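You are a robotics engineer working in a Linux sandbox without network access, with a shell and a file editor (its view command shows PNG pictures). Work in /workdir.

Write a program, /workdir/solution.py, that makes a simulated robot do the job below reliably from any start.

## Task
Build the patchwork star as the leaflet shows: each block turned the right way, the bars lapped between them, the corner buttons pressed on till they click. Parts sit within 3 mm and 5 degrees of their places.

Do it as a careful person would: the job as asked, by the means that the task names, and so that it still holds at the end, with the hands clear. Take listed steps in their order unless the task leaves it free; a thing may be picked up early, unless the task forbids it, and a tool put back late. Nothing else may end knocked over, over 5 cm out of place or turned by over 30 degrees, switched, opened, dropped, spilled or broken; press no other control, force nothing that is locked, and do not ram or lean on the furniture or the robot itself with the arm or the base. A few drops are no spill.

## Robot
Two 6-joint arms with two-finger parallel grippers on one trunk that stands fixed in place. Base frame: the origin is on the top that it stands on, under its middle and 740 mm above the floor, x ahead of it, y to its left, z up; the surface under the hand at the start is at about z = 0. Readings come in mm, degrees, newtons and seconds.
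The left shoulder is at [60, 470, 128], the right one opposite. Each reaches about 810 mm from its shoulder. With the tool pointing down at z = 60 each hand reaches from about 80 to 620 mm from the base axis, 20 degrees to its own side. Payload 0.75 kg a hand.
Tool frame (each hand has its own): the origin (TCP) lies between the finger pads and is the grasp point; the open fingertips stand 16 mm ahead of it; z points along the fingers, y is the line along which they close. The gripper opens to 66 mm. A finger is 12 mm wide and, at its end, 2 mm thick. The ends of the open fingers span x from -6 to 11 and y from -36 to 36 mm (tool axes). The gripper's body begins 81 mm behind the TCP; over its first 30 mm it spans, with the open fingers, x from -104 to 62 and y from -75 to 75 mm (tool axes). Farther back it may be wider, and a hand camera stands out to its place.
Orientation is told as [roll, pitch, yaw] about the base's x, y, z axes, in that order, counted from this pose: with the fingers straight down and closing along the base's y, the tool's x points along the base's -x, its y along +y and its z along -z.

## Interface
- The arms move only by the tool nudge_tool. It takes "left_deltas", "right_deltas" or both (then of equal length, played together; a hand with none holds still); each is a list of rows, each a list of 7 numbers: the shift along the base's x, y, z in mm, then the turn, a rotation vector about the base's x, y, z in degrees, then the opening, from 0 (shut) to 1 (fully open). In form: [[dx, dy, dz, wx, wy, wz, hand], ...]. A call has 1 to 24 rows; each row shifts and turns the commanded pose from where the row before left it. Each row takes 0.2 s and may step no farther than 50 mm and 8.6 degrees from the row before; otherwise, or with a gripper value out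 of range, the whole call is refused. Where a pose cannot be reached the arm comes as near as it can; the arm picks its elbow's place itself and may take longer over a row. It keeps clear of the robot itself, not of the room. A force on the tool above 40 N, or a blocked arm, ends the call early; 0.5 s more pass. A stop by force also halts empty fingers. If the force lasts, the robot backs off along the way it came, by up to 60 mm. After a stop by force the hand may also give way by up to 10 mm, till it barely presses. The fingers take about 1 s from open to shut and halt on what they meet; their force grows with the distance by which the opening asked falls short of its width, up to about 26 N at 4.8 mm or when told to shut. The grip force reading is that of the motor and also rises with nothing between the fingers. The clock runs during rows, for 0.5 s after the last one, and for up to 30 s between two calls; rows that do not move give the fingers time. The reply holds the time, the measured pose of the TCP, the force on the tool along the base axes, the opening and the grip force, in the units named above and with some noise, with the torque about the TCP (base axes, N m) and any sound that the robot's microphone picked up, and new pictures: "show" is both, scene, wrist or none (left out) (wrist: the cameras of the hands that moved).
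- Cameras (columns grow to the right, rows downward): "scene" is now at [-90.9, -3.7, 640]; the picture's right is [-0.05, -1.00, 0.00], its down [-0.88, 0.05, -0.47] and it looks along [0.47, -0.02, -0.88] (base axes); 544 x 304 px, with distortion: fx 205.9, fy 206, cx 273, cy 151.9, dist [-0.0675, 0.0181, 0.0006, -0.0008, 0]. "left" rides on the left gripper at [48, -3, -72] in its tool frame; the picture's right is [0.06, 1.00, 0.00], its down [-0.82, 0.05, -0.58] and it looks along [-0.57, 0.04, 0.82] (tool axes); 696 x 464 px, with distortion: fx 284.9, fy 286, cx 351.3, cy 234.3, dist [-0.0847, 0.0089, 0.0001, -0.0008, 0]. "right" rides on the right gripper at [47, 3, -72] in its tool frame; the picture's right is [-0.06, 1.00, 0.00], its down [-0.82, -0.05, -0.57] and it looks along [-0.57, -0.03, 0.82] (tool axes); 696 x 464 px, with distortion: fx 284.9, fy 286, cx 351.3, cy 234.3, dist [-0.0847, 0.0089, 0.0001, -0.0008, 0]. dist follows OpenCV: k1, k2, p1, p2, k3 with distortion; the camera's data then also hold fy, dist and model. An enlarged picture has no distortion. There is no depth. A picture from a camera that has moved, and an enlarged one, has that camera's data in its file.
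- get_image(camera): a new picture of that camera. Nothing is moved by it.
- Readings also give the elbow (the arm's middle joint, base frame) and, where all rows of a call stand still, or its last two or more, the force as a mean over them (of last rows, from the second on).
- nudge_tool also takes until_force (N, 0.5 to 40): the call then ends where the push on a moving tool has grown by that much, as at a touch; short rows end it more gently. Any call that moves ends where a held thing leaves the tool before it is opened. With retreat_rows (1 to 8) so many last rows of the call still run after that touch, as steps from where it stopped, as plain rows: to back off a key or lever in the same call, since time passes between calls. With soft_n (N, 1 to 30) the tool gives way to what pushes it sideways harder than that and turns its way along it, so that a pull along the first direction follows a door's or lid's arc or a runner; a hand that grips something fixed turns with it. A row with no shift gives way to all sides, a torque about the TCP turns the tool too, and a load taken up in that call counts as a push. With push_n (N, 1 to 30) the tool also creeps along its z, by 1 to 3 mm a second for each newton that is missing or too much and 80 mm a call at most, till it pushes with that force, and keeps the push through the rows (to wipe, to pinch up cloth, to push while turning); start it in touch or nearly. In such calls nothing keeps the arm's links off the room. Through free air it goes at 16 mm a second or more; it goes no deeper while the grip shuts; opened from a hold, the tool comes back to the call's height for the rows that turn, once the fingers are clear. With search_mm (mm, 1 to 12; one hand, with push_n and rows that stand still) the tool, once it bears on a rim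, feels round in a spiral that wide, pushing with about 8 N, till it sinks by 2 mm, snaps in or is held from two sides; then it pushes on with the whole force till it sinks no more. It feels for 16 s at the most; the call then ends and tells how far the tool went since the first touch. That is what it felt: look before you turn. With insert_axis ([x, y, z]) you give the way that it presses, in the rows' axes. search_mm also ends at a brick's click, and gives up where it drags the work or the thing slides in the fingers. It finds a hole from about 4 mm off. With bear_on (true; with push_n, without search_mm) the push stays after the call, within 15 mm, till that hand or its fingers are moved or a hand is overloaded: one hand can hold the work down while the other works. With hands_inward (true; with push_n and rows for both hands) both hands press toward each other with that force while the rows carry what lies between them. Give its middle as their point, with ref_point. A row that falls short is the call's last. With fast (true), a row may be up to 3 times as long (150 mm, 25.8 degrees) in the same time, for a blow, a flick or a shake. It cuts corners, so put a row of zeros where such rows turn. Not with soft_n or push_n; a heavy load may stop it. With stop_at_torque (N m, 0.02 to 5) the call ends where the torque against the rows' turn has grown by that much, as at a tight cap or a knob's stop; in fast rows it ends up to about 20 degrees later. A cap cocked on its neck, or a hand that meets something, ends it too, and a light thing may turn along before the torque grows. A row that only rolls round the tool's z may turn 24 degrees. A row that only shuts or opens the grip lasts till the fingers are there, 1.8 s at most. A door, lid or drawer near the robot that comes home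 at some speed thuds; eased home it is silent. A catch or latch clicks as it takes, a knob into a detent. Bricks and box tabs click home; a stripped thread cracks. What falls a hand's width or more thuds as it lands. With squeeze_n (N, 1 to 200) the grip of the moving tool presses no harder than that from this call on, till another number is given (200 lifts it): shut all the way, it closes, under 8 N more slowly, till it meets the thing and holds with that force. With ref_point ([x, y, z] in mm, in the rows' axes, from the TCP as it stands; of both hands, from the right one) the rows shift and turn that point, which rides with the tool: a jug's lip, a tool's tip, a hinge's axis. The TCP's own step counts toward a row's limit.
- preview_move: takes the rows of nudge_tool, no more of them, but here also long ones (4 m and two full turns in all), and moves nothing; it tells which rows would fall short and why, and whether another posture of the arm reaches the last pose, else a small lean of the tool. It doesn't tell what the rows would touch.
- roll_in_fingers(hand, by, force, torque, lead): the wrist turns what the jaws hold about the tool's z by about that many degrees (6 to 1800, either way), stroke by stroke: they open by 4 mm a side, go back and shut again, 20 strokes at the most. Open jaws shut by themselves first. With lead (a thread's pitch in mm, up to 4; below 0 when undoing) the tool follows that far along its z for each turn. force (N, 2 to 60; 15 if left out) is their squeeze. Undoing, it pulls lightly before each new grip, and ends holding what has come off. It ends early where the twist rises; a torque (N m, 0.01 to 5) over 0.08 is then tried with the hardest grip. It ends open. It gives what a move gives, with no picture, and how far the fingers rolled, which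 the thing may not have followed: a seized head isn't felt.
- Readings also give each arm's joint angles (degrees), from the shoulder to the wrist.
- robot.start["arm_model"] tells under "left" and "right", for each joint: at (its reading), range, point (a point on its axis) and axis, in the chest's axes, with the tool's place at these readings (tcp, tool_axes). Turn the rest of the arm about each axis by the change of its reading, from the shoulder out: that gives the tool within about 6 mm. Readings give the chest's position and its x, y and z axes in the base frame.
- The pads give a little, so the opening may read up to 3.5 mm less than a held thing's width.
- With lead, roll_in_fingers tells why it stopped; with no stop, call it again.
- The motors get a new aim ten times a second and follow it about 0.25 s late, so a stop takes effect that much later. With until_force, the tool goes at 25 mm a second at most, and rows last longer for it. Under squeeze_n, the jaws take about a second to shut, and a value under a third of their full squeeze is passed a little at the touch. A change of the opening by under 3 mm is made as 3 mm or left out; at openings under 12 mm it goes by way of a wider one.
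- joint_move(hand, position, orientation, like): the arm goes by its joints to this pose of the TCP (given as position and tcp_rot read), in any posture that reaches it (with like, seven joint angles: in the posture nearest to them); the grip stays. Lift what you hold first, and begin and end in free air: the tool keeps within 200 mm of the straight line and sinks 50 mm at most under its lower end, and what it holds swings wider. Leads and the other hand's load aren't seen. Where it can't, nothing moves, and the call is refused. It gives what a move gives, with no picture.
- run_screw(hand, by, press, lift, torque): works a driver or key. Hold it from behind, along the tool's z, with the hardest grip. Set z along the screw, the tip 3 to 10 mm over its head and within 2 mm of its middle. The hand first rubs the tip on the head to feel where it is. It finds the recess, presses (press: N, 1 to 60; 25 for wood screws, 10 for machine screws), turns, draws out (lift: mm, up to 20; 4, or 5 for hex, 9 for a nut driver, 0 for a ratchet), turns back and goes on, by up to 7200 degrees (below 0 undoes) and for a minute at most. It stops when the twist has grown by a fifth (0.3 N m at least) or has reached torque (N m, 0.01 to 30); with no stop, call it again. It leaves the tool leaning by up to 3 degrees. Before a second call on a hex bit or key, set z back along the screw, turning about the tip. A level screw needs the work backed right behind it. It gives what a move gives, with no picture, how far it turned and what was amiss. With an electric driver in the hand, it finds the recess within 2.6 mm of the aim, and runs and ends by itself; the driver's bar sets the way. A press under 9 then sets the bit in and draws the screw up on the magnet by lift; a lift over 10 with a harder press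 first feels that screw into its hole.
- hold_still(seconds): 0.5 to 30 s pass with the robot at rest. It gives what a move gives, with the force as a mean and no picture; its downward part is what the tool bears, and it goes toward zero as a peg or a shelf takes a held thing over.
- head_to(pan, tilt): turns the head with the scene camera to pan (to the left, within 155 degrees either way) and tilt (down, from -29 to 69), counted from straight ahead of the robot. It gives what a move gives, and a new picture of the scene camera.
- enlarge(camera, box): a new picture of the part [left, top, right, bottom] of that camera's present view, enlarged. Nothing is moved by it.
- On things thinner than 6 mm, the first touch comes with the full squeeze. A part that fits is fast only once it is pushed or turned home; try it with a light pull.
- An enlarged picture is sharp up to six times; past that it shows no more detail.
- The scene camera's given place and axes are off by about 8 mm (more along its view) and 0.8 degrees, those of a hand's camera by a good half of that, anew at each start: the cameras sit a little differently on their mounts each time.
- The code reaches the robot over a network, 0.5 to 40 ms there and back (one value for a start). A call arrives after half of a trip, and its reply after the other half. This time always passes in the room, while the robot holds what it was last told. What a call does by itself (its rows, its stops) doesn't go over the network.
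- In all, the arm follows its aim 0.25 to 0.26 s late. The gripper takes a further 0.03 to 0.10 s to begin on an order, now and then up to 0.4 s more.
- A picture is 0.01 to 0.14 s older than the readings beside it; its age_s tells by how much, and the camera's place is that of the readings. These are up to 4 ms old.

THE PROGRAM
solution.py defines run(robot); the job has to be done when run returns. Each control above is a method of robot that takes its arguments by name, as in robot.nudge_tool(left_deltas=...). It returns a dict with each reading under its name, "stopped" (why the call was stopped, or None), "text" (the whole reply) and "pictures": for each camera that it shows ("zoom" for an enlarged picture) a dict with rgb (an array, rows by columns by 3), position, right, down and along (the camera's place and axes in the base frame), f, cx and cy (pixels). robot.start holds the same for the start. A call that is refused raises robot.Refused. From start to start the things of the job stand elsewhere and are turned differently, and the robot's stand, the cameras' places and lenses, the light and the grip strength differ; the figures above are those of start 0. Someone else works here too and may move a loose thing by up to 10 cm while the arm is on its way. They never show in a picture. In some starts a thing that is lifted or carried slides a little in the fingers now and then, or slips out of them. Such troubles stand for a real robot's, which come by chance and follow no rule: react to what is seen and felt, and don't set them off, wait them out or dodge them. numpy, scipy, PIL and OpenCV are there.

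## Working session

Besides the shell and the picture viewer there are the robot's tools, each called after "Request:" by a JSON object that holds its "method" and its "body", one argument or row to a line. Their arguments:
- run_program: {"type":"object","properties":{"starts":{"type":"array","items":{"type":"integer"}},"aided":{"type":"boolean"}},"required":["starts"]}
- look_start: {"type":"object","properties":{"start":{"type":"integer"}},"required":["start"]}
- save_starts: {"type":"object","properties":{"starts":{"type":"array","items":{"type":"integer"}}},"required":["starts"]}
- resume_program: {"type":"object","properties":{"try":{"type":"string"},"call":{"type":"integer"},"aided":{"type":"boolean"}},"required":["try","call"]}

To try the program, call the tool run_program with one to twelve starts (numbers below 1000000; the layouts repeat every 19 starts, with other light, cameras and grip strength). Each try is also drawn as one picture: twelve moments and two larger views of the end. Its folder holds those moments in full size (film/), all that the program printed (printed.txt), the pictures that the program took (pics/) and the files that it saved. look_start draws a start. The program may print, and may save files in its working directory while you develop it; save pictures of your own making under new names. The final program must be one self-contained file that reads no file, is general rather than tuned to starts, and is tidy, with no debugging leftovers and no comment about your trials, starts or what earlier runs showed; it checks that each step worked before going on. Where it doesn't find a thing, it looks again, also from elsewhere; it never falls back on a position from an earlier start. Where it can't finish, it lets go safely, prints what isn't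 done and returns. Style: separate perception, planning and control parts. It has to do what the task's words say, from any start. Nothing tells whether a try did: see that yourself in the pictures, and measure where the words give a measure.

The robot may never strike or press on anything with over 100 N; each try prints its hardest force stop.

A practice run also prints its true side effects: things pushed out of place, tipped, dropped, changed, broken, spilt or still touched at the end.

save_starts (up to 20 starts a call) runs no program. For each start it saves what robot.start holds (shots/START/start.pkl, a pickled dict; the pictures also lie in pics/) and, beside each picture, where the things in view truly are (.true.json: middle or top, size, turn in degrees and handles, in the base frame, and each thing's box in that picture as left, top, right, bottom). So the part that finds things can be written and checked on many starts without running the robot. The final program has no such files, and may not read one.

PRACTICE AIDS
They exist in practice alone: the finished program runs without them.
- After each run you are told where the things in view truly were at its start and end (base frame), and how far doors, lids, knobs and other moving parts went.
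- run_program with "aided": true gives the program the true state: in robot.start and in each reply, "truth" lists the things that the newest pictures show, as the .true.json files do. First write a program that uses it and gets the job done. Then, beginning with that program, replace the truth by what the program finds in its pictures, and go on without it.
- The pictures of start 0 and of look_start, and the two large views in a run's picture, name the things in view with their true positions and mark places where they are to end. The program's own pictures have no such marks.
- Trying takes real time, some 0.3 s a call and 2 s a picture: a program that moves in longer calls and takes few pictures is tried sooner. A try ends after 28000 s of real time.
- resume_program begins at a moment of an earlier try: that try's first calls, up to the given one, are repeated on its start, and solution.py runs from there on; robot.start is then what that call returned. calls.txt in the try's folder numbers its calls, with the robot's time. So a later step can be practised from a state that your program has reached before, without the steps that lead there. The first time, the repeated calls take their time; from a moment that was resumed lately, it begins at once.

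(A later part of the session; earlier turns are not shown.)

```bash
cd /workdir && cat src/30*.py src/35*.py
```

```text
# ======================================================================================
# Perception: pictures and the fit of a shape's edges to them
# ======================================================================================

GAMMA = 2.2


def sample(image, pixels):
    """Red, green and blue at a two-dimensional array of pixel places."""
    return cv2.remap(image, pixels.astype(np.float32), None, cv2.INTER_LINEAR, borderMode=cv2.BORDER_REPLICATE)


def finger_corners(gap, side):
    """Corners of one finger's blade and of its root, in the tool's frame."""
    blade = ([(x, y, 16) for x in (-4, 8) for y in (0, 2)] + [(x, 0, -52) for x in (-12, 14)]
             + [(x, y, -46) for x in (-28, 30) for y in (9, 22)])
    root = [(x, y, z) for x, z in ((-28, -46), (29, -44), (29, -56), (18, -72), (-20, -72)) for y in (6, 24)]
    return [(np.array(corners) + (0, gap / 2, 0)) * (1, side, 1) for corners in (blade, root)]


class Picture:
    """A camera picture with its lens, its place in the room, and the bodies that block its view."""

    def __init__(self, data, place, blockers=()):
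        self.rgb = data["rgb"]
        self.size = np.array(self.rgb.shape[1::-1])
        self.focal = np.array([data["f"], data.get("fy", data["f"])])
        self.middle = np.array([data["cx"], data["cy"]]) - 0.5
        self.distortion = np.array(data.get("dist", np.zeros(5)), float)
        self.smooth = cv2.GaussianBlur(self.rgb.astype(np.float32), (0, 0), 0.6) + 12
        self.light = cv2.GaussianBlur((np.maximum(self.rgb, 0).astype(np.float32) / 255) ** GAMMA, (0, 0), 0.6) + 0.012
        self.place, self.blockers = place, list(blockers)
        self.shadows = [cv2.convexHull(self._slopes(corners).astype(np.float32))[:, 0] for corners in blockers]

    def _slopes(self, points):
        local = carry(inverse(self.place), points)
        return local[:, :2] / np.maximum(local[:, 2:], 1e-3)

    def project(self, points):
        x, y = self._slopes(points).T
        k1, k2, p1, p2, k3 = self.distortion
        square = np.minimum(x * x + y * y, 3.5)
        gain = 1 + square * (k1 + square * (k2 + square * k3))
        bent = np.c_[x * gain + 2 * p1 * x * y + p2 * (square + 2 * x * x),
                     y * gain + 2 * p2 * x * y + p1 * (square + 2 * y * y)]
        return bent * self.focal + self.middle

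    def rays(self, pixels, depth):
        """The points at a depth that a picture without distortion shows at these pixels."""
        return carry(self.place, depth * np.c_[(pixels - self.middle) / self.focal, np.ones(len(pixels))])

    def sees(self, points, margin=4):
        pixels, slopes = self.project(points), self._slopes(points)
        seen = (pixels > margin).all(1) & (pixels < self.size - 1 - margin).all(1)
        for hull in self.shadows:
            sides = np.roll(hull, -1, axis=0) - hull
            outward = np.c_[sides[:, 1], -sides[:, 0]] / np.linalg.norm(sides, axis=1, keepdims=True)
            seen &= (slopes @ outward.T - (hull * outward).sum(1)).max(1) > margin / self.focal[0]
        return seen

    def edges_across(self, pixels, normals, reach):
        """Places and strengths of the steps in brightness or colour along each normal."""
        steps = np.arange(-reach - 1, reach + 1.01, 0.5)
        lines = pixels[:, None] + steps[:, None] * normals[:, None]
        sideways = normals[:, None, ::-1] * (1, -1)
        profile = sum(sample(self.light, lines + k * sideways) for k in (-1.5, 0, 1.5)) / 3
        change, colour = profile[:, 2:] - profile[:, :-2], profile[:, 1:-1]
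        level = np.linalg.norm(colour, axis=2)
        light = (change * colour).sum(2) / level
        strength = np.sqrt(np.maximum(12 * (change ** 2).sum(2) - 11 * light ** 2, 0))
        before, here, after = strength[:, :-2], strength[:, 1:-1], strength[:, 2:]
        contrast = here / level[:, 1:-1] / GAMMA
        peak = (here > before) & (here >= after) & (contrast > 0.025)
        places = steps[2:-2] + 0.25 * (before - after) / np.minimum(before - 2 * here + after, -1e-9)
        return np.where(peak, places, 0), np.where(peak, np.minimum(contrast / 0.12, 1), 0)


@dataclass
class Fit:
    place: np.ndarray
    points: np.ndarray = ()
    quality: float = 0.0


def visible_edges(picture, pieces, place, others):
    """Edge points and tangents, in the room, of pieces (shape, pose) that ride on place."""
    eye = picture.place[:3, 3]
    bodies = [(shape, place @ local) for shape, local in pieces]
    points, tangents, owners = [], [], []
    for index, (shape, where) in enumerate(bodies):
        own_points, own_tangents = shape.outline(carry(inverse(where), eye))
        points.append(carry(where, own_points))
        tangents.append(own_tangents @ where[:3, :3].T)
        owners.append(np.full(len(own_points), index))
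    points, tangents, owners = np.vstack(points), np.vstack(tangents), np.concatenate(owners)
    seen = picture.sees(points)
    for index, (shape, where) in enumerate(bodies + list(others)):
        back, open_ = inverse(where), seen & (owners != index)
        seen[open_] = ~shape.hides(carry(back, eye), carry(back, points[open_]), shrink=-0.3)
    return points[seen], tangents[seen]


def edge_readings(picture, pieces, guess, twist, others, window):
    """For each visible edge point: its place on the pieces, the edges found across it, and how the twist moves it."""
    place = guess @ twist_pose(twist)
    points, tangents = visible_edges(picture, pieces, place, others)
    if len(points) < 10:
        return None
    pixels, local = picture.project(points), carry(inverse(place), points)
    along = picture.project(points + 0.1 * tangents) - pixels
    normals = along[:, ::-1] * (-1, 1) / (np.linalg.norm(along, axis=1, keepdims=True) + 1e-12)
    slopes = np.array([((picture.project(carry(guess @ twist_pose(twist + step), local)) - pixels) * normals).sum(1)
                       for step in np.eye(6) * 0.01]).T / 0.01
    return (local, *picture.edges_across(pixels, normals, window), slopes)


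def fit_edges(pictures, pieces, guess, spread, others=(), reach=12):
    """Moves pieces from a guessed pose till their edges lie on those of the pictures.

    spread is how far the guess may be off: three shifts along and three turns about its own axes.
    reach is how far, in pixels, edges are sought; others are (shape, pose) that may hide some.
    """
    twist, stiffness = np.zeros(6), np.diag(1 / np.array(spread, float) ** 2)
    for window, blurs in ((reach, np.geomspace(reach / 2, 1.5, 6)), (5, (2, 1.4, 1)), (3, (1, 0.7, 0.7))):
        readings = list(filter(None, (edge_readings(picture, pieces, guess, twist, others, window) for picture in pictures)))
        if not readings:
            return Fit(guess)
        local, found, strength, slopes = (np.vstack(column) for column in zip(*readings))
        change = np.zeros(6)
        for blur in np.repeat(blurs, 3):
            votes = strength * np.exp(-0.5 * ((found - (slopes @ change)[:, None]) / blur) ** 2)
            total = votes.sum(1)
            targets, trust = (votes * found).sum(1) / (total + 1e-12), total / (total + 0.2)
            weighted = slopes.T * trust / (2 * blur) ** 2
            change = np.linalg.solve(weighted @ slopes + stiffness, weighted @ targets - stiffness @ twist)
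        twist = twist + change
    return Fit(guess @ twist_pose(twist), local, float(np.mean(trust > 0.4)))


def refine(pictures, pieces, guess, spread, others=(), reaches=(16, 5)):
    for reach in reaches:
        fit = fit_edges(pictures, pieces, guess, spread, others, reach)
        guess = fit.place
    return fit


def best_fit(fits, enough=1.0):
    """The best of the fits; stops at the first that is good enough."""
    best = None
    for fit in fits:
        if best is None or fit.quality > best.quality:
            best = fit
        if best.quality > enough:
            break
    return best


def matched(tile, whole):
    """The data of an enlarged picture, brought to the exposure of the picture that it is a part of."""
    part, rows, columns = Picture(tile, whole.place), *tile["rgb"].shape[:2]
    points = part.rays(lattice(np.linspace(8, columns - 8, 40), np.linspace(8, rows - 8, 24), [0])[:, :2], 1000)
    ours, theirs = (sample(picture.rgb, picture.project(points)[None]) + 1.0 for picture in (part, whole))
    return {**tile, "rgb": tile["rgb"] * np.float32(np.median(theirs / ours))}


def stitched(tiles, focal):
    """Joins enlarged pictures of one camera into one picture's data with the given focal length."""
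    corners = np.array([(np.array([(0, 0), tile["rgb"].shape[1::-1]]) - (tile["cx"], tile["cy"])) * focal / tile["f"]
                        for tile in tiles])
    low, high = corners[:, 0].min(0), corners[:, 1].max(0)
    size = tuple(int(side) for side in high - low)
    total, weights = np.zeros(size[::-1] + (3,), np.float32), np.full(size[::-1] + (1,), 1e-6, np.float32)
    for tile, (corner, _) in zip(tiles, corners):
        scale = focal / tile["f"]
        warp = np.c_[scale * np.eye(2), corner - low + (scale - 1) / 2]
        weight = cv2.warpAffine(np.ones(tile["rgb"].shape[:2], np.float32), warp, size)[..., None]
        total += weight * cv2.warpAffine(tile["rgb"], warp, size, flags=cv2.INTER_CUBIC, borderMode=cv2.BORDER_REPLICATE)
        weights += weight
    return {"rgb": total / weights, "f": focal, "cx": -low[0], "cy": -low[1]}

# ======================================================================================
# Perception: finding things by their colours
# ======================================================================================

CELL = 2.0
LAYER = 4.5
TABLE_X, TABLE_Y = np.arange(-80, 760, CELL), np.arange(-780, 780, CELL)
UNSEEN = colour_bits("black")
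HEAD_SPREAD = (8, 8, 8, 0.8, 0.8, 3)
LEAFLET_LEAN, LEAFLET_HEIGHT = 17.0, 320.0


def table_colour(pictures):
    """The colour of the table in one camera: the commonest nearly grey one where the table should be."""
    spots = lattice(np.arange(80, 500, 8), np.arange(-520, 520, 8), [0])
    colours = np.vstack([sample(picture.smooth, picture.project(spots)[None])[0][picture.sees(spots)]
                         for picture in pictures])
    logs = np.log(colours)
    tints = logs[:, [0, 2]] - logs[:, [1]]
    centre, lit = np.zeros(2), logs.mean(1) > np.percentile(logs.mean(1), 90) - 0.8
    for radius in (0.16, 0.1, 0.06, 0.06):
        grey = lit & (np.linalg.norm(tints - centre, axis=1) < radius)
        centre = np.median(tints[grey], axis=0)
    return np.median(colours[grey], axis=0)


def colour_map(picture, white):
    """For each pixel, the bit of the colour that it most likely shows."""
    logs = np.log(cv2.GaussianBlur(np.maximum(picture.smooth, 1), (0, 0), 0.7) / white).astype(np.float32)
    features = np.dstack([logs[..., 0] - logs[..., 1], logs[..., 2] - logs[..., 1], logs.mean(2)])
    costs = [(((features - np.float32(middle)) / np.float32(tolerance)) ** 2).sum(2) + 2 * np.log(tolerance).sum()
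             for middle, tolerance in COLOURS.values()]
    return (1 << np.argmin(costs, axis=0)).astype(np.int16)


class ColourView:
    """The colours that a picture shows at points of the room."""

    def __init__(self, picture, white):
        self.picture, self.white = picture, white
        self.map = colour_map(picture, white)
        self.layers = {}

    def at(self, points):
        seen = self.picture.sees(points)
        columns, rows = np.round(self.picture.project(points[seen])).astype(int).T
        bits = np.full(len(points), UNSEEN, np.int16)
        bits[seen] = self.map[rows, columns]
        return bits

    def layer(self, height):
        """The colours on a level grid over the table."""
        level = int(round(height / LAYER))
        if level not in self.layers:
            self.layers[level] = self.at(lattice(TABLE_X, TABLE_Y, [level * LAYER])).reshape(len(TABLE_X), -1)
        return self.layers[level]

    def likeness(self, kind, place):
        """The share of a part at this place that shows its colours."""
        bits = self.at(carry(place, kind.probes))
        return np.sum(bits & kind.paint > 0) / max(np.sum(bits != UNSEEN), 0.25 * len(bits))

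    def bare(self, kind, place):
        """Whether nothing but table shows under and around a part at this place."""
        points = carry(place, np.vstack([kind.probes * (1, 1, 0), kind.halo]))
        return np.mean(self.at(points) == colour_bits("grey")) > 0.97

    def shares(self, seeds, points, wanted):
        """For each grid cell in seeds, the share of points around it that show a wanted colour."""
        hits, seen = np.zeros(len(seeds)), np.zeros(len(seeds))
        for (x, y, z), bits in zip(points, wanted):
            found = self.layer(z).take(seeds + int(round(x / CELL)) * len(TABLE_Y) + int(round(y / CELL)), mode="clip")
            hits += found & bits > 0
            seen += found != UNSEEN
        return hits / np.maximum(seen, 0.7 * len(points))

    def candidates(self, kind, limit, allowed):
        """Level poses on the table at which the colours suit the kind, best first."""
        stride = {"board": 4, "button": 1}.get(kind.family, 2)
        wanted = ~colour_bits("grey", "black") if kind is BOARD else kind.colours
        rows, columns = stride * np.array(np.nonzero(self.layer(kind.height)[::stride, ::stride] & wanted))
        places = np.c_[TABLE_X[rows], TABLE_Y[columns], 0 * rows]
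        keep = allowed(places)
        seeds, places = (rows * len(TABLE_Y) + columns)[keep], places[keep]
        best, best_yaw = np.zeros(len(seeds)), np.zeros(len(seeds))
        for yaw in np.arange(0, kind.symmetry, 10 if kind.family == "block" else 3):
            turn = level_pose(0, 0, 0, yaw)
            body = self.shares(seeds, carry(turn, kind.probes), kind.paint)
            halo = self.shares(seeds, carry(turn, kind.halo), itertools.repeat(colour_bits("grey")))
            score = (body > 0.55) * (body + 0.3 * halo)
            best_yaw[score > best] = yaw
            best = np.maximum(best, score)
        poses = []
        while len(poses) < limit and len(best) and best.max() > 0:
            index = np.argmax(best)
            poses.append(level_pose(*places[index], best_yaw[index]))
            best[(abs(carry(inverse(poses[-1]), places)[:, :2]) < np.minimum(kind.half_size + 3, 40)).all(1)] = 0
        return poses


def on_table(places):
    return (places[:, 0] > 50) & (places[:, 0] < 620) & (abs(places[:, 1]) < 730)


def levelled(place):
    return level_pose(place[0, 3], place[1, 3], 0, yaw_of(place))


def board_guesses(view, last_pose):
    if last_pose is not None:
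        yield last_pose
    guesses = view.candidates(BOARD, 2, lambda places: on_table(places) & (abs(places[:, 1]) < 400))
    shifts = ((0, 0), (-16, 0), (16, 0), (-32, 0), (0, 16), (0, -16))
    for guess, shift, yaw in itertools.product(guesses, shifts, (0, 90, 180, 270)):
        yield level_pose(*shift) @ guess @ level_pose(0, 0, 0, yaw)


def find_board(view, world):
    """The best fit of the board, with the parts that it carries, anywhere on the table."""
    fits = (refine([view.picture], world.assembly(), guess, HEAD_SPREAD, reaches=(12, 5))
            for guess in board_guesses(view, world.board))
    return best_fit(fits, 0.93) or Fit(np.eye(4))


def find_leaflets(view):
    """The standing leaflets as (shape, pose): slabs that lean back from the near edges of large pale patches."""
    pale = (view.layer(0) & colour_bits(*PALE) > 0).astype(np.uint8)
    pale[TABLE_X < 380] = 0
    count, labels, stats, _ = cv2.connectedComponentsWithStats(pale)
    leaflets = []
    for label in range(1, count):
        if stats[label, cv2.CC_STAT_AREA] * CELL ** 2 < 5000 or stats[label, cv2.CC_STAT_WIDTH] * CELL < 120:
            continue
        patch = labels == label
        rows, columns = np.nonzero(patch & ~np.roll(patch, 1, axis=0) & (np.cumsum(patch, axis=0) == 1))
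        edge = np.c_[TABLE_X[rows], TABLE_Y[columns], 0 * rows]
        lines = [level_pose(*point, yaw) for point in edge[::4] for yaw in np.arange(-30, 30.1, 1)]
        foot = max(lines, key=lambda line: np.sum(abs(carry(inverse(line), edge)[:, 0]) < 2.5))
        local = carry(inverse(foot), edge)
        across = local[abs(local[:, 0]) < 35, 1]
        place = foot @ twist_pose((0, 0, 0, 0, LEAFLET_LEAN, 0))
        printed = view.at(carry(place, lattice([0], np.arange(across.min(), across.max(), 3), np.arange(0, 200, 3))))
        if np.ptp(across) > 100 and all(np.mean(printed == colour_bits(name)) > 0.002 for name in ("teal", "red")):
            leaflets.append((Shape([((0, across.min() - 5, -30), (80, across.max() + 5, LEAFLET_HEIGHT))], step=100), place))
    return leaflets


def fit_part(view, kind, guess, others=(), reach=6, spread=(4, 4, 2, 0.3, 0.3, 5)):
    """Fits a part that lies on the table; returns its pose and a score from its edges and colours."""
    best = Fit(guess)
    for across in (0, -5, 5) if kind.family == "bar" else (0,):
        for along in (0, -7, 7, -14, 14) if kind.family == "bar" else (0,):
            fit = fit_edges([view.picture], kind.pieces, guess @ level_pose(along, across), spread, others, reach)
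            best = max(best, fit, key=lambda each: each.quality)
        if not 0.5 < best.quality < 0.85:
            break
    return best.place, min(best.quality, view.likeness(kind, best.place) + 0.1)


def turned_right(view, kind, place):
    """Whether a split block shows its coloured half where this pose has it."""
    quarters = range(0, kind.symmetry, 90) if kind.family == "block" else [0]
    return max(quarters, key=lambda yaw: view.likeness(kind, place @ level_pose(0, 0, 0, yaw))) == 0


def overlaps(part, bodies, slack=1):
    return any(shape.distance(carry(inverse(where) @ part.place, part.kind.probes)).min() < -slack for shape, where in bodies)


def find_parts(view, kinds, bodies, allowed=on_table):
    """The parts that lie on the table, clear of the bodies; kinds lists one entry for each part sought."""
    eye = view.picture.place[:3, 3]

    def in_the_open(places):
        keep = allowed(places)
        for shape, where in bodies:
            back = inverse(where)
            keep[keep] = ~shape.hides(carry(back, eye), carry(back, places[keep] + 8 * UP))
        return keep

    found = []
    for kind in dict.fromkeys(kinds):
        for guess in view.candidates(kind, 2 * kinds.count(kind) + 3, in_the_open):
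            place, score = fit_part(view, kind, guess, bodies)
            found.append((score, Part(kind, place)))
    parts, wanted = [], list(kinds)
    for score, part in sorted(found, key=lambda pair: -pair[0] - (pair[1].kind is not BUTTON)):
        taken = bodies + [(other.kind.shape, other.place) for other in parts]
        if score > (0.75 if part.kind is BUTTON else 0.65) and part.kind in wanted and not overlaps(part, taken):
            wanted.remove(part.kind)
            parts.append(part)
    return parts
```

```bash
cd /workdir && cat src/36*.py src/37*.py src/40*.py
```

```text
# ======================================================================================
# Perception: finding a part that has fallen, however it lies
# ======================================================================================

ANY_WAY = (6, 6, 6, 8, 8, 8)
BROOD = 30
REGION = 150.0
LOOK_ALIKES = {
    "block": [rotation((flip, 0, 0)) @ rotation((0, 0, yaw)) for flip in (0, 180) for yaw in (0, 90, 180, 270)],
    "bar": [rotation((roll, 0, 0)) for roll in (0, 90, 180, 270)],
    "button": [rotation((flip, 0, 0)) for flip in (0, 180)],
}


class Clues:
    """The colours and edges in one view that may belong to a part and that the known bodies do not account for."""

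    def __init__(self, view, kind, bodies, random):
        self.picture, shape = view.picture, kind.shape
        expected, own = self._expected(bodies + [ROBOT_FEET]), view.map & kind.colours > 0
        self.worth = np.select([(expected == 0) | (view.map == UNSEEN), own & (view.map & expected == 0), own],
                               [0, 1, 0.4], -0.6).astype(np.float32)
        logs = np.log(self.picture.light)
        slopes = ((cv2.Sobel(logs, -1, 1, 0) + 1j * cv2.Sobel(logs, -1, 0, 1)) ** 2).sum(2) / 64
        self.edges = slopes / (abs(slopes) + 0.01) * (expected != 0) * ~self._known_edges(bodies)
        chosen = random.permutation(np.flatnonzero(shape.faces_a.any(1)))[:90]
        self.points, self.tangents = shape.points[chosen] - kind.middle, shape.tangents[chosen]
        self.faces = shape.faces_a[chosen], shape.faces_b[chosen]

    def _expected(self, bodies):
        """For each pixel the colours that it should show; none where the robot or a leaflet is in the way."""
        expected = np.pad(np.full(self.picture.size[::-1] - 2, colour_bits("grey"), np.int16), 1)
        hulls = [(carry(where, hull), shape.colours) for shape, where in bodies for hull in shape.hulls]
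        hulls.sort(key=lambda pair: pair[0][:, 2].max())
        for corners, colours in hulls + [(corners, 0) for corners in self.picture.blockers]:
            outline = cv2.convexHull(np.clip(self.picture.project(corners), -9000, 9000).astype(np.int32))
            cv2.fillConvexPoly(expected[1:-1, 1:-1], outline - 1, colours)
        return expected

    def _known_edges(self, bodies):
        known = np.zeros(self.picture.size[::-1], np.uint8)
        for pixel in self.picture.project(visible_edges(self.picture, bodies, np.eye(4), ())[0]):
            cv2.circle(known, np.round(pixel).astype(int).tolist(), 2, 1, -1)
        return known > 0

    def _pixels(self, turns, middles, points):
        placed = points @ turns.transpose(0, 2, 1) + middles[:, None]
        return self.picture.project(placed.reshape(-1, 3)).reshape(len(turns), -1, 2)

    def hints(self, points):
        """How much the colour seen at each point speaks for the part."""
        return sample(self.worth, self.picture.project(points).reshape(-1, 100, 2)).ravel()

    def scores(self, turns, middles, blur):
        """How well the part suits the clues at each of many poses; edges count within about blur pixels."""
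        field = blur * cv2.GaussianBlur(np.dstack([self.edges.real, self.edges.imag]).astype(np.float32), (0, 0), blur)
        eyes = ((self.picture.place[:3, 3] - middles)[:, None] @ turns)[:, 0]
        a, b = (eyes @ faces.T > (self.points * faces).sum(1) for faces in self.faces)
        pixels = self._pixels(turns, middles, self.points)
        along = ((self._pixels(turns, middles, self.points + self.tangents) - pixels) @ (1, 1j)) ** 2
        on_edge = np.clip(-(sample(field, pixels) @ (1, -1j) * along).real / (abs(along) + 1e-9), 0, 1)
        inside, outside = (sample(self.worth, self._pixels(turns, middles, self.points + way * sum(self.faces)))
                           for way in (-3, 3))
        return (inside.mean(1) + np.average(on_edge, 1, (a | b) + 1e-9)
                - np.average(np.maximum(outside - 0.4, 0), 1, (a ^ b) + 1e-9))


def rough_poses(views, kind, bodies, spot, count):
    """Scores and poses, best first, that suit the clues round a spot: many are drawn by lot, and the best improved."""
    random = np.random.default_rng(0)
    clues = [Clues(view, kind, bodies, random) for view in views]

    def wobbles(number, spread):
        return Rotation.from_rotvec(random.normal(size=(number, 3)) * spread, degrees=True).as_matrix()

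    def scores(turns, middles, blur):
        heights = turns[:, 2] @ clues[0].points.T + middles[:, 2:]
        unlikely = np.max([-0.05 * heights.min(1), 0.001 * heights.min(1), 0.02 * (heights.max(1) - 110)], axis=0)
        return np.mean([np.maximum(each.scores(turns, middles, blur), -0.1) for each in clues], axis=0) - unlikely

    middles = random.uniform((*(spot - REGION), 6), (*(spot + REGION), 66), (100000, 3))
    odds = (np.mean([np.maximum(each.hints(middles), 0) for each in clues], axis=0) + 0.01) ** 3
    middles = random.choice(middles, 12000, p=odds / odds.sum())
    angles = np.c_[90 * (random.random(len(middles)) < 0.4), random.uniform(0, 360, len(middles))]
    turns = wobbles(len(middles), 8) @ Rotation.from_euler("xz", angles, degrees=True).as_matrix()
    swing = np.degrees(1 / np.maximum(kind.half_size[[1, 0, 0]], 18))
    found = scores(turns, middles, 5)
    for count_left, step in zip(np.geomspace(250, 30, 24).astype(int), np.geomspace(8, 1, 24)):
        leaders = np.argsort(-found)[:count_left]
        sizes = np.tile(np.linspace(0, step, BROOD), count_left)[:, None] * (random.random((count_left * BROOD, 6)) < 0.5)
        turns = np.repeat(turns[leaders], BROOD, axis=0)
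        middles = np.repeat(middles[leaders], BROOD, axis=0) + (turns @ random.normal(0, sizes[:, :3])[..., None])[..., 0]
        turns = turns @ wobbles(len(turns), sizes[:, 3:] * swing)
        found = scores(turns, middles, 0.5 + 0.5 * step)
        best = np.arange(count_left) * BROOD + found.reshape(-1, BROOD).argmax(1)
        turns, middles, found = turns[best], middles[best], found[best]
    poses = []
    for index in np.argsort(-found):
        place = pose(middles[index], turns[index]) @ pose(-kind.middle)
        outline = carry(place, kind.shape.points[::9])
        if all(abs(kind.shape.distance(carry(inverse(other), outline))).mean() > 2.5 for _, other in poses):
            poses.append((found[index], place))
    return poses[:count]


def settled(part):
    """The same part, as no stray if it stands upright on the table; a button is given a level y axis."""
    if tilt_of(part.place) < 5 and abs(part.place[2, 3]) < 4:
        return Part(part.kind, levelled(part.place))
    spin = np.degrees(np.arctan2(part.place[2, 1], part.place[2, 0])) * (part.kind is BUTTON)
    return Part(part.kind, part.place @ level_pose(0, 0, 0, spin), stray=True)


def find_stray(views, kind, bodies, guesses):
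    """The part at the best of the guessed poses and their look-alikes, fitted to all views; None if it is not there."""
    pictures, pieces, best, most = [view.picture for view in views], [(kind.shape, pose(-kind.middle))], None, 0
    for guess, turn in itertools.product(guesses, LOOK_ALIKES[kind.family]):
        middle = refine(pictures, pieces, guess @ pose(kind.middle, turn), ANY_WAY, bodies, (8, 4)).place
        fits = [fit_edges([picture], pieces, middle, (1.5, 1.5, 1.5, 0.3, 0.3, 0.3), bodies, 4) for picture in pictures]
        part = Part(kind, middle @ pose(-kind.middle))
        likeness = max(view.likeness(kind, part.place) for view in views)
        edges = sum(len(fit.points) for fit in fits) + 1
        quality = sum(fit.quality * len(fit.points) for fit in fits) / edges
        evidence = edges * (quality - 0.55) * (4 + likeness)
        dbg('   try', part.middle, round(tilt_of(part.place)), round(yaw_of(part.place)), 'q', quality, [round(f.quality, 2) for f in fits], edges, 'like', likeness, 'ev', evidence, overlaps(part, bodies + [TABLE], 2))  #DBG
        if evidence > most and quality > 0.7 and likeness > 0.5 and not overlaps(part, bodies + [TABLE], 2):
            best, most = settled(part), evidence
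    return best

# ======================================================================================
# Perception: following the board and a held part
# ======================================================================================

PAD_POINT = np.array([2.5, 0.0, 9.0])


def pad_frame(tool):
    """A frame between the finger pads: y is their closing line, and z points as nearly up as it can."""
    level = unit(np.cross(tool[:3, 1], UP))
    return pose(carry(tool, PAD_POINT), np.c_[level, tool[:3, 1], np.cross(level, tool[:3, 1])])


def track_board(picture, world, others):
    """The fit of the board near its last known pose."""
    shifts = sorted(itertools.product((0, -6, 6), repeat=2), key=np.linalg.norm)
    return best_fit((refine([picture], world.assembly(), world.board @ level_pose(*shift), (3, 3, 2, 0.3, 0.3, 1), others)
                     for shift in shifts), 0.82)


def track_held(pictures, kind, guess, tool, others=(), fresh=False):
    """The fit of a part in the fingers. Once gripped it can only slide along the pads and tip about their line.

    A dark bar's plain top does not tell the hand's camera alone how far it has moved along itself or tipped.
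    """
    pads, blind = pad_frame(tool), kind is DARK and len(pictures) == 1
    pieces = [(kind.shape, inverse(pads) @ guess)]
    across, spin, reaches = (2, 3, (10, 4)) if fresh else (0.3, 0.3, (6, 3))
    spread = (0.1 if blind else 3, across, 3, 0.2, 3 if kind.family == "bar" and not blind else 0.2, spin)

    def fits(slips):
        for along, down, tip in slips:
            fit = refine(pictures, pieces, pads @ twist_pose((along, 0, -down, 0, tip, 0)), spread, others, reaches)
            doubt = 0.01 * np.linalg.norm(pose_twist(inverse(pads) @ fit.place))
            yield Fit(fit.place @ pieces[0][1], fit.points, fit.quality - doubt)

    slides = [(0, 0, 0), (0, 4, 0), (0, 8, 0)] + [(-3, 0, 0), (3, 0, 0), (0, 0, -3), (0, 0, 3)] * (len(pictures) > 1)
    best = best_fit(fits(slides), 0.93 if len(pictures) == 1 else 1)
    if best.quality < 0.75:
        best = best_fit([best, *fits(itertools.product([0], (0, 5, 10), (-5, 5, -11, 11)))])
    return best


def track_seated(pictures, kind, seat, others):
    """The fit of a part that stands on or over its seat."""
    spread = (0.5, 0.5, 3, 0.3 if kind.family == "bar" else 1, 2, 0.01 if kind is BUTTON else 0.5)
    return best_fit((refine(pictures, kind.pieces, shifted(seat, lift * UP), spread, others, (6, 3))
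                     for lift in (0, 4, 8, 12)), 0.85)


def end_heights(kind, place, seat):
    """How high the lower and the higher end of a part stand over its seat."""
    offset = inverse(seat) @ place
    return offset[2, 3] + np.array([-1, 1]) * abs(offset[2, 0]) * (RIM if kind.family == "bar" else 0)


def misplacement(kind, place, seat):
    """How far a part is from its seat: (x, y, height of its higher end, turn), along the seat's axes."""
    offset = inverse(seat) @ place
    return np.r_[offset[:2, 3], end_heights(kind, place, seat)[1], wrap(yaw_of(offset), kind.symmetry)]


def lies_in(part, slot, board):
    """Whether a loose part has dropped into a slot, the right way round and past all that could catch it."""
    x, y, height, turn = misplacement(part.kind, part.place, board @ slot.local)
    return (part.kind is slot.kind and tilt_of(part.place) < 12 and np.hypot(x, y) < 4 and abs(turn) < 4
            and height < min(slot.catches) - 1)


def shows_colours(view, world, slot):
    """Whether the top of a filled slot, as far as it can be seen, has the colours that its part should show."""
    kind, eye = slot.kind, view.picture.place[:3, 3]
    top = (kind.probes[:, 2] > kind.height - 3) & (kind.shape.distance(kind.probes + 3 * UP) > 0)
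    points, paint = carry(world.board @ slot.local, kind.probes[top] * (0.8, 0.8, 0) + kind.height * UP), kind.paint[top]
    open_ = ~np.any([shape.hides(carry(inverse(where), eye), carry(inverse(where), points))
                     for shape, where in world.bodies()], axis=0)
    dbg('colours', kind.name, open_.sum(), np.mean(view.at(points[open_]) & paint[open_] > 0))  #DBG
    return np.sum(view.at(points[open_]) & paint[open_] > 0) >= 0.5 * open_.sum()

# ======================================================================================
# Perception: learning the arms' errors from their views of the board
# ======================================================================================


def sight_board(picture, pieces, guess):
    """Fits the board in a hand camera's picture, also where the camera points some degrees off."""
    turns = sorted(itertools.product((0, -4, 4, -8, 8), repeat=2), key=np.linalg.norm)
    places = (picture.place @ twist_pose((0, 0, 0, *turn, 0)) @ inverse(picture.place) @ guess for turn in turns)
    return best_fit((refine([picture], pieces, place, (20, 20, 20, 5, 5, 5), reaches=(20, 10)) for place in places), 0.8)


class Calibration:
    """Finds the errors of both arm models, and the board's true pose, that explain all views at once."""

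    BOARD_SPREAD = np.array([20, 20, 0.5, 3])
    NOISE = 0.007

    def __init__(self, start, board):
        self.models = {hand: ArmModel(start, hand) for hand in HANDS}
        self.first_board, self.shift, self.views = board, np.zeros(4), []

    @property
    def board(self):
        return self.first_board @ level_pose(*self.shift)

    def board_in_camera(self, hand, q):
        return inverse(self.models[hand].tool(q) @ self.models[hand].mount) @ self.board

    def add(self, hand, q, picture, pieces):
        fit = sight_board(picture, pieces, picture.place @ self.board_in_camera(hand, q))
        if fit.quality > 0.7:
            points = fit.points[::max(1, len(fit.points) // 25)]
            seen = carry(inverse(picture.place) @ fit.place, points)
            self.views.append((hand, q, points, seen[:, :2] / seen[:, 2:]))
            start = np.concatenate([model.errors for model in self.models.values()] + [self.shift])
            self._misfit(least_squares(self._misfit, start, max_nfev=6).x)

    def _misfit(self, values):
        for model, errors in zip(self.models.values(), np.split(values[:-4], len(HANDS))):
            model.errors = errors
        self.shift = values[-4:]
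        priors = [model.errors / model.SPREAD for model in self.models.values()] + [self.shift / self.BOARD_SPREAD]
        return np.concatenate(priors + [self._view_misfit(*view) for view in self.views])

    def _view_misfit(self, hand, q, points, slopes):
        seen = carry(self.board_in_camera(hand, q), points)
        return (seen[:, :2] / seen[:, 2:] - slopes).ravel() / self.NOISE

    def sound(self):
        """Whether each arm has had enough views, and all of them agree."""
        return (all(sum(view[0] == hand for view in self.views) >= 5 for hand in HANDS)
                and all(np.sqrt(np.mean(self._view_misfit(*view) ** 2)) < 1 for view in self.views))
```

```bash
cd /workdir && cat src/50*.py
```

```text
# ======================================================================================
# Planning: grips, relays and ways clear of everything on the table
# ======================================================================================

FULL_GAP = 66.0
TAKING_ROOM, LEAVING_ROOM = 14.0, 7.0
FINGERTIP = np.array([2.5, 0.0, 15.3])
TIP_REACH = 6.3
CARRY_HEIGHT = 72.0


@dataclass(frozen=True)
class Handling:
    """How a family of parts is gripped; short_of_seat is left to go when the fingertips reach its neighbours."""

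    tip_height: float
    short_of_seat: float
    yaw_step: int
    lean_costs: tuple


HANDLING = {
    "block": Handling(5.5, 0, 90, ((12, 0), (24, 0), (0, 0.3), (-12, 2))),
    "bar": Handling(15, 5, 180, ((0, 0), (10, 0), (22, 3), (-12, 1))),
    "button": Handling(2.5, 0, 20, ((12, 0), (0, 0.3), (24, 0.3))),
}


def box_points(low, high, step):
    points = lattice(*(np.linspace(a, b, int((b - a) / step) + 2) for a, b in zip(low, high)))
    return points[((points == low) | (points == high)).any(1)]


def finger_points():
    rows = []
    for z in (15.5, 13, 10, 6, 1, -5, -12, -20, -30, -40, -52):
        half, thick = 6.3 + 0.4 * (15.5 - z), np.interp(-z, (-16, 16, 52), (2, 13, 24))
        rows.append(lattice(np.linspace(-half, half, 7) + PAD_POINT[0], (0, thick), [z]))
    return np.vstack(rows)


FINGER = finger_points()
PALM_BOXES = [((-24, -76, -111), (18, 76, -78)), ((-112, -24, -135), (-30, 24, -94)),
              ((30, -14, -110), (62, 14, -70)), ((-45, -45, -245), (45, 45, -111))]
PALM_PIECES = [box_points(*box, step) for box, step in zip(PALM_BOXES, (20, 16, 16, 30))]
PALM = np.vstack(PALM_PIECES)
HAND = Shape(PALM_BOXES + [slab(2.5, 0, 16, 25, -8, 16), slab(2.5, 0, 26, 34, -32, -8), slab(2.5, 0, 33, 40, -78, -32)],
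             step=100)
JOINT_HOUSING = box_points((-40, -40, -40), (40, 40, 40), 100)


def hand_points(gap):
    finger = FINGER + (0, min(gap, FULL_GAP) / 2, 0)
    return np.vstack([finger, finger * (1, -1, 1), PALM])


def grip_pose(kind, yaw, lean):
    """The tool's pose in the frame of the upright part that it holds."""
    slant = np.radians(abs(lean))
    height = HANDLING[kind.family].tip_height + TIP_REACH * (np.cos(slant) + np.sin(slant))
    return tool_pose((0, 0, height), yaw, lean) @ pose(-PAD_POINT)


def grip_width(kind, grip):
    return kind.height if abs(grip[2, 1]) > 0.7 else kind.width


def restings(kind, grip):
    """The ways in which a grip can stand a part on the table, as (quarter turns from upright, pose), best first."""
    if abs(grip[2, 1]) > 0.7:
        return []
    axis, ways = unit(grip[:3, 1] * (1, 1, 0)), []
    for quarters in [0] if kind.family == "bar" else (0, 1, -1, 2):
        turned = pose(matrix=rotation(90 * quarters * axis))
        resting = shifted(turned, -np.r_[carry(turned, kind.middle)[:2], carry(turned, kind.shape.points)[:, 2].min()])
        fingers, palm = (carry(resting @ grip, points)[:, 2].min() for points in (FINGER, PALM))
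        if fingers > -1.5 and palm > 8:
            ways.append((abs(quarters), resting))
    return ways


@functools.cache
def rescue_grips(kind):
    """Grips from all sides for a part that may lie any way up, each with a cost for the turns that it leaves to do."""
    if kind.family == "bar":
        options = itertools.product((0, 90, 180, -90), (0, -18, 18, -57, 57, -75, 75), (7, 3), (0, 180), (0, 12, -12))
    else:
        depth = 3.5 if kind is BUTTON else 6
        options = itertools.product((0, 180), [0], [depth], range(0, 360, HANDLING[kind.family].yaw_step), range(-90, 91, 10))
    grips = []
    for roll, along, depth, yaw, lean in options:
        face = (kind.width if roll % 180 else kind.height) / 2
        grip = (pose(kind.middle, rotation((roll, 0, 0))) @ tool_pose((along, 0, face - depth), yaw, lean) @ pose(-PAD_POINT))
        quarters = [abs(roll) / 90] if kind.family == "bar" else [way[0] for way in restings(kind, grip)]
        if quarters:
            grips.append((grip, 20 * quarters[0] + abs(along) / 40 + abs(lean - 10) / 40 + 8 / depth))
    return grips


def clearance(points, bodies, enough=12.0):
    """The least distance from the points to the bodies, up to what is enough."""
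    least = enough
    for shape, where in bodies:
        local = (points - where[:3, 3]) @ where[:3, :3]
        near = ((local > shape.low - least) & (local < shape.high + least)).all(1)
        if near.any():
            least = min(least, shape.distance(local[near]).min())
        if least < 0:
            break
    return least


def at_carry_height(tool, place):
    """The tool's pose straight over a part at this place, high enough to clear all that is built."""
    return shifted(tool, (CARRY_HEIGHT - place[2, 3]) * UP)


def backed_off(tool, distance):
    """The tool's pose drawn back along its pads, as nearly upward as they allow."""
    return shifted(tool, distance * pad_frame(tool)[:3, 2])


def rest_pose(hand):
    return tool_pose((280, 470 if hand == "left" else -470, 260), 0, 0)


def other_hand(hand):
    return HANDS[1 - HANDS.index(hand)]


def joint_route(first, last, fractions):
    return [first + fraction * (last - first) for fraction in fractions]


@dataclass
class Move:
    """One hand takes a part with a grip, opened by so much room, and brings it to a goal: a slot or a spot."""

    hand: str
    part: Part
    grip: np.ndarray
    cost: float
    goal: np.ndarray = None
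    slot: Slot = None
    room: float = TAKING_ROOM

    @property
    def manner(self):
        return self.hand, self.part.kind, round(tilt_of(self.grip))


def cheapest(moves):
    return min(moves, key=lambda move: move.cost, default=None)


class Planner:
    RELAY_COST, FAILURE_COST, COSTLY = 1.5, 2.5, 10.0

    def __init__(self, world, kinematics):
        self.world, self.kinematics = world, kinematics
        self.failures = []

    def margin(self, hand, tools):
        return min(self.kinematics[hand].margin(self.kinematics[hand].solve(tool)) for tool in tools)

    def wary(self, move):
        """The same move, made dearer for each time that its like has failed."""
        move.cost += self.FAILURE_COST * self.failures.count(move.manner)
        return move

    def stances(self, hand, kind, place, room, bodies):
        """The cost of each grip (yaw, lean) with which a hand can come down on an upright part at this place."""
        handling, costs = HANDLING[kind.family], {}
        if np.linalg.norm((place[:3, 3] - self.kinematics[hand].shoulder)[:2]) > 700:
            return costs
        points, bodies = hand_points(kind.width + room), bodies + [ROBOT_FEET]
        for yaw, (lean, lean_cost) in itertools.product(range(0, 360, handling.yaw_step), handling.lean_costs):
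            low = place @ grip_pose(kind, yaw, lean)
            tools = (low, at_carry_height(low, place))
            margin = self.margin(hand, tools)
            if margin > 3:
                free = clearance(np.vstack([carry(tool, points) for tool in tools]), bodies)
                if free > 1.5:
                    costs[yaw, lean] = lean_cost / 2 + 8 / margin + 5 / free
        return costs

    def pairings(self, hand, part, takes, goal, leaves, slot):
        """Moves that join a way to take the part with a way to leave it at the goal."""
        return [self.wary(Move(hand, part, grip_pose(part.kind, yaw, lean), a + b, goal @ level_pose(0, 0, 0, later - yaw), slot))
                for (yaw, lean), a in takes.items() for (later, same), b in leaves.items()
                if same == lean and (later - yaw) % part.kind.symmetry == 0]

    def takes(self, hand, part):
        return self.stances(hand, part.kind, part.place, TAKING_ROOM, self.world.bodies(without=part))

    def leaves(self, hand, slot, without=None):
        """Grips to fill a slot; the farther out the arm works, the less finely it moves."""
        goal = shifted(self.world.board @ slot.local, HANDLING[slot.kind.family].short_of_seat * UP)
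        reach = np.linalg.norm((goal[:3, 3] - self.kinematics[hand].shoulder)[:2])
        costs = self.stances(hand, slot.kind, goal, LEAVING_ROOM, self.world.bodies(without))
        return {grip: cost + reach / 100 + max(0, reach - 590) / 8 for grip, cost in costs.items()}

    def next_move(self, parts, slots, busy_hand):
        """The best move that brings one of the parts to one of the slots, or toward it."""
        takes = {(hand, part): self.takes(hand, part) for hand in HANDS for part in parts}
        leaves = {(hand, slot): self.leaves(hand, slot) for hand in HANDS for slot in slots}
        pairs = [(part, slot) for part in parts for slot in slots if part.kind is slot.kind]
        moves = [move for hand in HANDS for part, slot in pairs for move in
                 self.pairings(hand, part, takes[hand, part], self.world.board @ slot.local, leaves[hand, slot], slot)]
        if all(move.cost > self.COSTLY for move in moves):
            pairs.sort(key=lambda pair: sum(min([99, *(cost for hand in HANDS for cost in costs[hand, key].values())])
                                            for costs, key in zip((takes, leaves), pair)))
            moves += next(filter(None, (self.relays(part, slot, takes, leaves) for part, slot in pairs)), [])
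        return min(moves, key=lambda move: move.cost + (move.hand != busy_hand), default=None)

    def visit(self, part, slot):
        """The move by which a hand would have brought a part to the slot that it lies in."""
        return cheapest(Move(hand, part, grip_pose(slot.kind, *grip), cost, self.world.board @ slot.local, slot)
                        for hand in HANDS for grip, cost in self.leaves(hand, slot, part).items())

    def free_spots(self, part):
        """Poses on the open table in front of the robot at which the part has room all round."""
        bodies = self.world.bodies(without=part) + [ROBOT_FEET]
        yaws = {"block": (0, 45), "bar": range(0, 180, 30), "button": [0]}[part.kind.family]
        spots = [level_pose(x, y, 0, yaw) for x, y, _ in lattice(np.arange(100, 470, 30), np.arange(-390, 391, 30), [0])
                 for yaw in yaws]
        return [spot for spot in spots if clearance(carry(spot, part.kind.shape.points[::3]), bodies, 24) >= 20]

    def relays(self, part, slot, takes, leaves):
        """Moves to a spot on the table from which some hand can bring the part to the slot."""
        bodies, goal, moves = self.world.bodies(without=part), self.world.board @ slot.local, []
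        if not any(takes[hand, part] for hand in HANDS) or not any(leaves[hand, slot] for hand in HANDS):
            return moves
        spots = sorted(self.free_spots(part), key=lambda spot: np.linalg.norm(spot[:2, 3] - (160, 0)))
        quarters = range(0, part.kind.symmetry, 90) if part.kind.family == "block" else [0]
        for spot in (spot @ level_pose(0, 0, 0, yaw) for spot in spots for yaw in quarters):
            there = {hand: self.stances(hand, part.kind, spot, TAKING_ROOM, bodies) for hand in HANDS}
            first = cheapest(move for hand in HANDS
                             for move in self.pairings(hand, part, takes[hand, part], spot, there[hand], None))
            second = cheapest(move for hand in HANDS
                              for move in self.pairings(hand, part, there[hand], goal, leaves[hand, slot], slot))
            if first and second:
                first.cost += second.cost + self.RELAY_COST
                moves.append(first)
            if len(moves) >= 16:
                break
        return moves

    def rescue(self, part):
        """The best way to take a part however it lies."""
        bodies, moves = self.world.bodies(without=part) + [ROBOT_FEET, TABLE], []
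        for (grip, cost), hand in itertools.product(rescue_grips(part.kind), HANDS):
            tool = part.place @ grip
            if tool[2, 2] > -0.55 or abs(tool[2, 1]) > 0.75 or moves and cost > moves[0].cost:
                continue
            tools = [backed_off(tool, distance) for distance in (0, 12, 30, CARRY_HEIGHT)]
            margin = self.margin(hand, (tool, tools[-1], shifted(tool, 50 * UP)))
            for room in (TAKING_ROOM, TAKING_ROOM / 2) if margin > 3 else ():
                points = hand_points(grip_width(part.kind, grip) + room)
                free = clearance(np.vstack([carry(each, points) for each in tools]), bodies)
                if free > 0.5:
                    move = Move(hand, part, grip, cost + 16 / margin + 4 / free + 40 / room, room=room)
                    moves = [cheapest(moves + [self.wary(move)])]
        return cheapest(moves)

    def handover(self, giver, cargo):
        """The move by which the other hand takes a held bar in mid-air, a quarter turn nearer to upright."""
        taker, held, moves = other_hand(giver), inverse(cargo.place), []
        bodies, points = self.world.bodies() + [ROBOT_FEET], hand_points(FULL_GAP)
        for grip, cost in rescue_grips(cargo.kind):
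            if grip[2, 2] > held[2, 2] - 0.6 or abs(grip[:3, 2] @ held[:3, 2]) > 0.3 or abs(grip[0, 3] - held[0, 3]) < 68:
                continue
            up = -grip[:3, 2] - held[:3, 2]
            roll = pose(matrix=rotation((np.degrees(np.arctan2(up[1], up[2])), 0, 0)))
            for x, yaw in itertools.product((240, 290, 340), range(0, 360, 15)):
                place = level_pose(x, 0, 170, yaw) @ roll
                giving, taking = place @ held, place @ grip
                if giving[1, 2] * self.kinematics[giver].shoulder[1] > 0 or abs(giving[1, 2]) < 0.55:
                    continue
                tools = {hand: (tool, backed_off(tool, CARRY_HEIGHT)) for hand, tool in ((giver, giving), (taker, taking))}
                margin = min(self.margin(hand, poses) for hand, poses in tools.items())
                if margin > 5 and clearance(np.vstack([carry(tool, points) for tool in (giving, taking)]), bodies, 30) > 25:
                    moves.append(self.wary(Move(taker, Part(cargo.kind, place, stray=True), grip, cost + 40 / margin, room=24)))
        return cheapest(moves)

    def putting_down(self, hand, cargo, spots):
        """A move that stands what a hand holds on one of these spots, as nearly upright as its grip allows."""
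        kind, grip, bodies = cargo.kind, inverse(cargo.place), self.world.bodies() + [ROBOT_FEET]
        points = hand_points(kind.width + TAKING_ROOM)

        def moves(resting, turn):
            for spot in spots:
                goal = spot @ level_pose(0, 0, 0, turn) @ resting
                tools = (goal @ grip, shifted(goal @ grip, CARRY_HEIGHT * UP))
                margin = self.margin(hand, tools)
                if margin > 6 and clearance(np.vstack([carry(tool, points) for tool in tools]), bodies) > 8:
                    yield Move(hand, cargo, grip, np.linalg.norm(goal[:2, 3] - (200, 0)) / 100 + 20 / margin, goal)

        for quarters, resting in restings(kind, grip):
            turns = range(0, 360, {"block": 90, "bar": 180, "button": 45}[kind.family])
            best = list(filter(None, (cheapest(moves(resting, turn)) for turn in turns)))
            for move in best if quarters else ():
                sequel = self.rescue(Part(kind, move.goal, stray=True))
                move.cost += sequel.cost if sequel else 100
            if best:
                return cheapest(best)
        return None

    def way(self, hand, first, last, points, route, obstacles):
        """Stations, as joint angles, on a way from first to last on which the hand's points touch nothing."""
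        kinematics, bodies = self.kinematics[hand], self.world.bodies() + [ROBOT_FEET, TABLE] + obstacles
        ends = [kinematics.forward(angles) for angles in (first, last)]

        def room(stations):
            steps = [angles for a, b in zip([first] + stations, stations)
                     for angles in route(a, b, np.linspace(0.04, 0.96, 24))]
            if min(map(kinematics.margin, steps)) < -4:
                return -np.inf
            return clearance(np.vstack([carry(kinematics.forward(angles), points) for angles in steps]), bodies, 14)

        detours = [[]]
        for shift in ((-50, 0, 20), (-100, 0, 30), (0, 0, 50), (-160, 0, 40), (60, 0, 30), (-50, 0, 110)):
            near_first, near_last = (kinematics.solve(shifted(tool, shift)) for tool in ends)
            detours += [vias for vias in ([near_last], [near_first], [near_first, near_last])
                        if all(kinematics.margin(via) > 0 for via in vias)]
        best, most = [], -np.inf
        for vias in detours:
            found = room(vias + [last])
            if found > most + 1:
                best, most = vias, found
            if most >= 13:
                break
        return best + [last] if most > 0 else None

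    def outlooks(self, hand, mount, target, distances, lowest):
        """Joint angles at which the hand's camera has the target ahead of its fingers, and the hand is clear of all."""
        kinematics, options = self.kinematics[hand], []
        points, bodies = hand_points(FULL_GAP), self.world.bodies() + [ROBOT_FEET]
        for yaw, lean, roll, distance in itertools.product(range(-180, 180, 30), (0, 20, 40), (-25, 0, 25), distances):
            turn = rotation((0, 0, yaw)) @ rotation((roll, 0, 0)) @ rotation((0, lean, 0)) @ FINGERS_DOWN
            tool = pose(target - turn @ carry(mount, distance * np.array([0, -0.29, 0.96])), turn)
            angles, placed = kinematics.solve(tool), carry(tool, points)
            if (kinematics.margin(angles) > 8 and abs(angles[5]) < 150 and placed[:, 2].min() > lowest
                    and clearance(placed, bodies, 50) > 45):
                options.append(angles)
        return options

    def viewpoints(self, hand, mount, count=7):
        """Joint angles, as unlike each other as can be, from which the hand's camera sees the board."""
        options = self.outlooks(hand, mount, self.world.board[:3, 3], (210, 290), 95)
        weighted = np.array(options) * (1, 1, 1, 1, 1, 0.4)
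        chosen = [np.argmin(np.linalg.norm(weighted - weighted.mean(0), axis=1))]
        while len(chosen) < count:
            chosen.append(np.argmax(np.min([np.linalg.norm(weighted - weighted[index], axis=1) for index in chosen], 0)))
        return [options[chosen[0]]] + sorted((options[index] for index in chosen[1:]), key=lambda angles: angles[5])

    def lookouts(self, hand, mount, target, eye):
        """Two poses of the tool for a close look at the target, from other sides than a given eye."""
        tools = [self.kinematics[hand].forward(angles) for angles in self.outlooks(hand, mount, target, (190, 240), 115)]
        sights = {index: (tool @ mount)[:3, 3] - target for index, tool in enumerate(tools)}
        taken, chosen = [unit(eye - target)], []
        for _ in range(2 * bool(tools)):
            best = max(sights, key=lambda index: min(0.7, *(np.linalg.norm(unit(sights[index]) - each) for each in taken))
                       + 0.5 * unit(sights[index])[2] - np.linalg.norm(sights[index]) / 500)
            taken.append(unit(sights[best]))
            chosen.append(tools[best])
        return chosen
```

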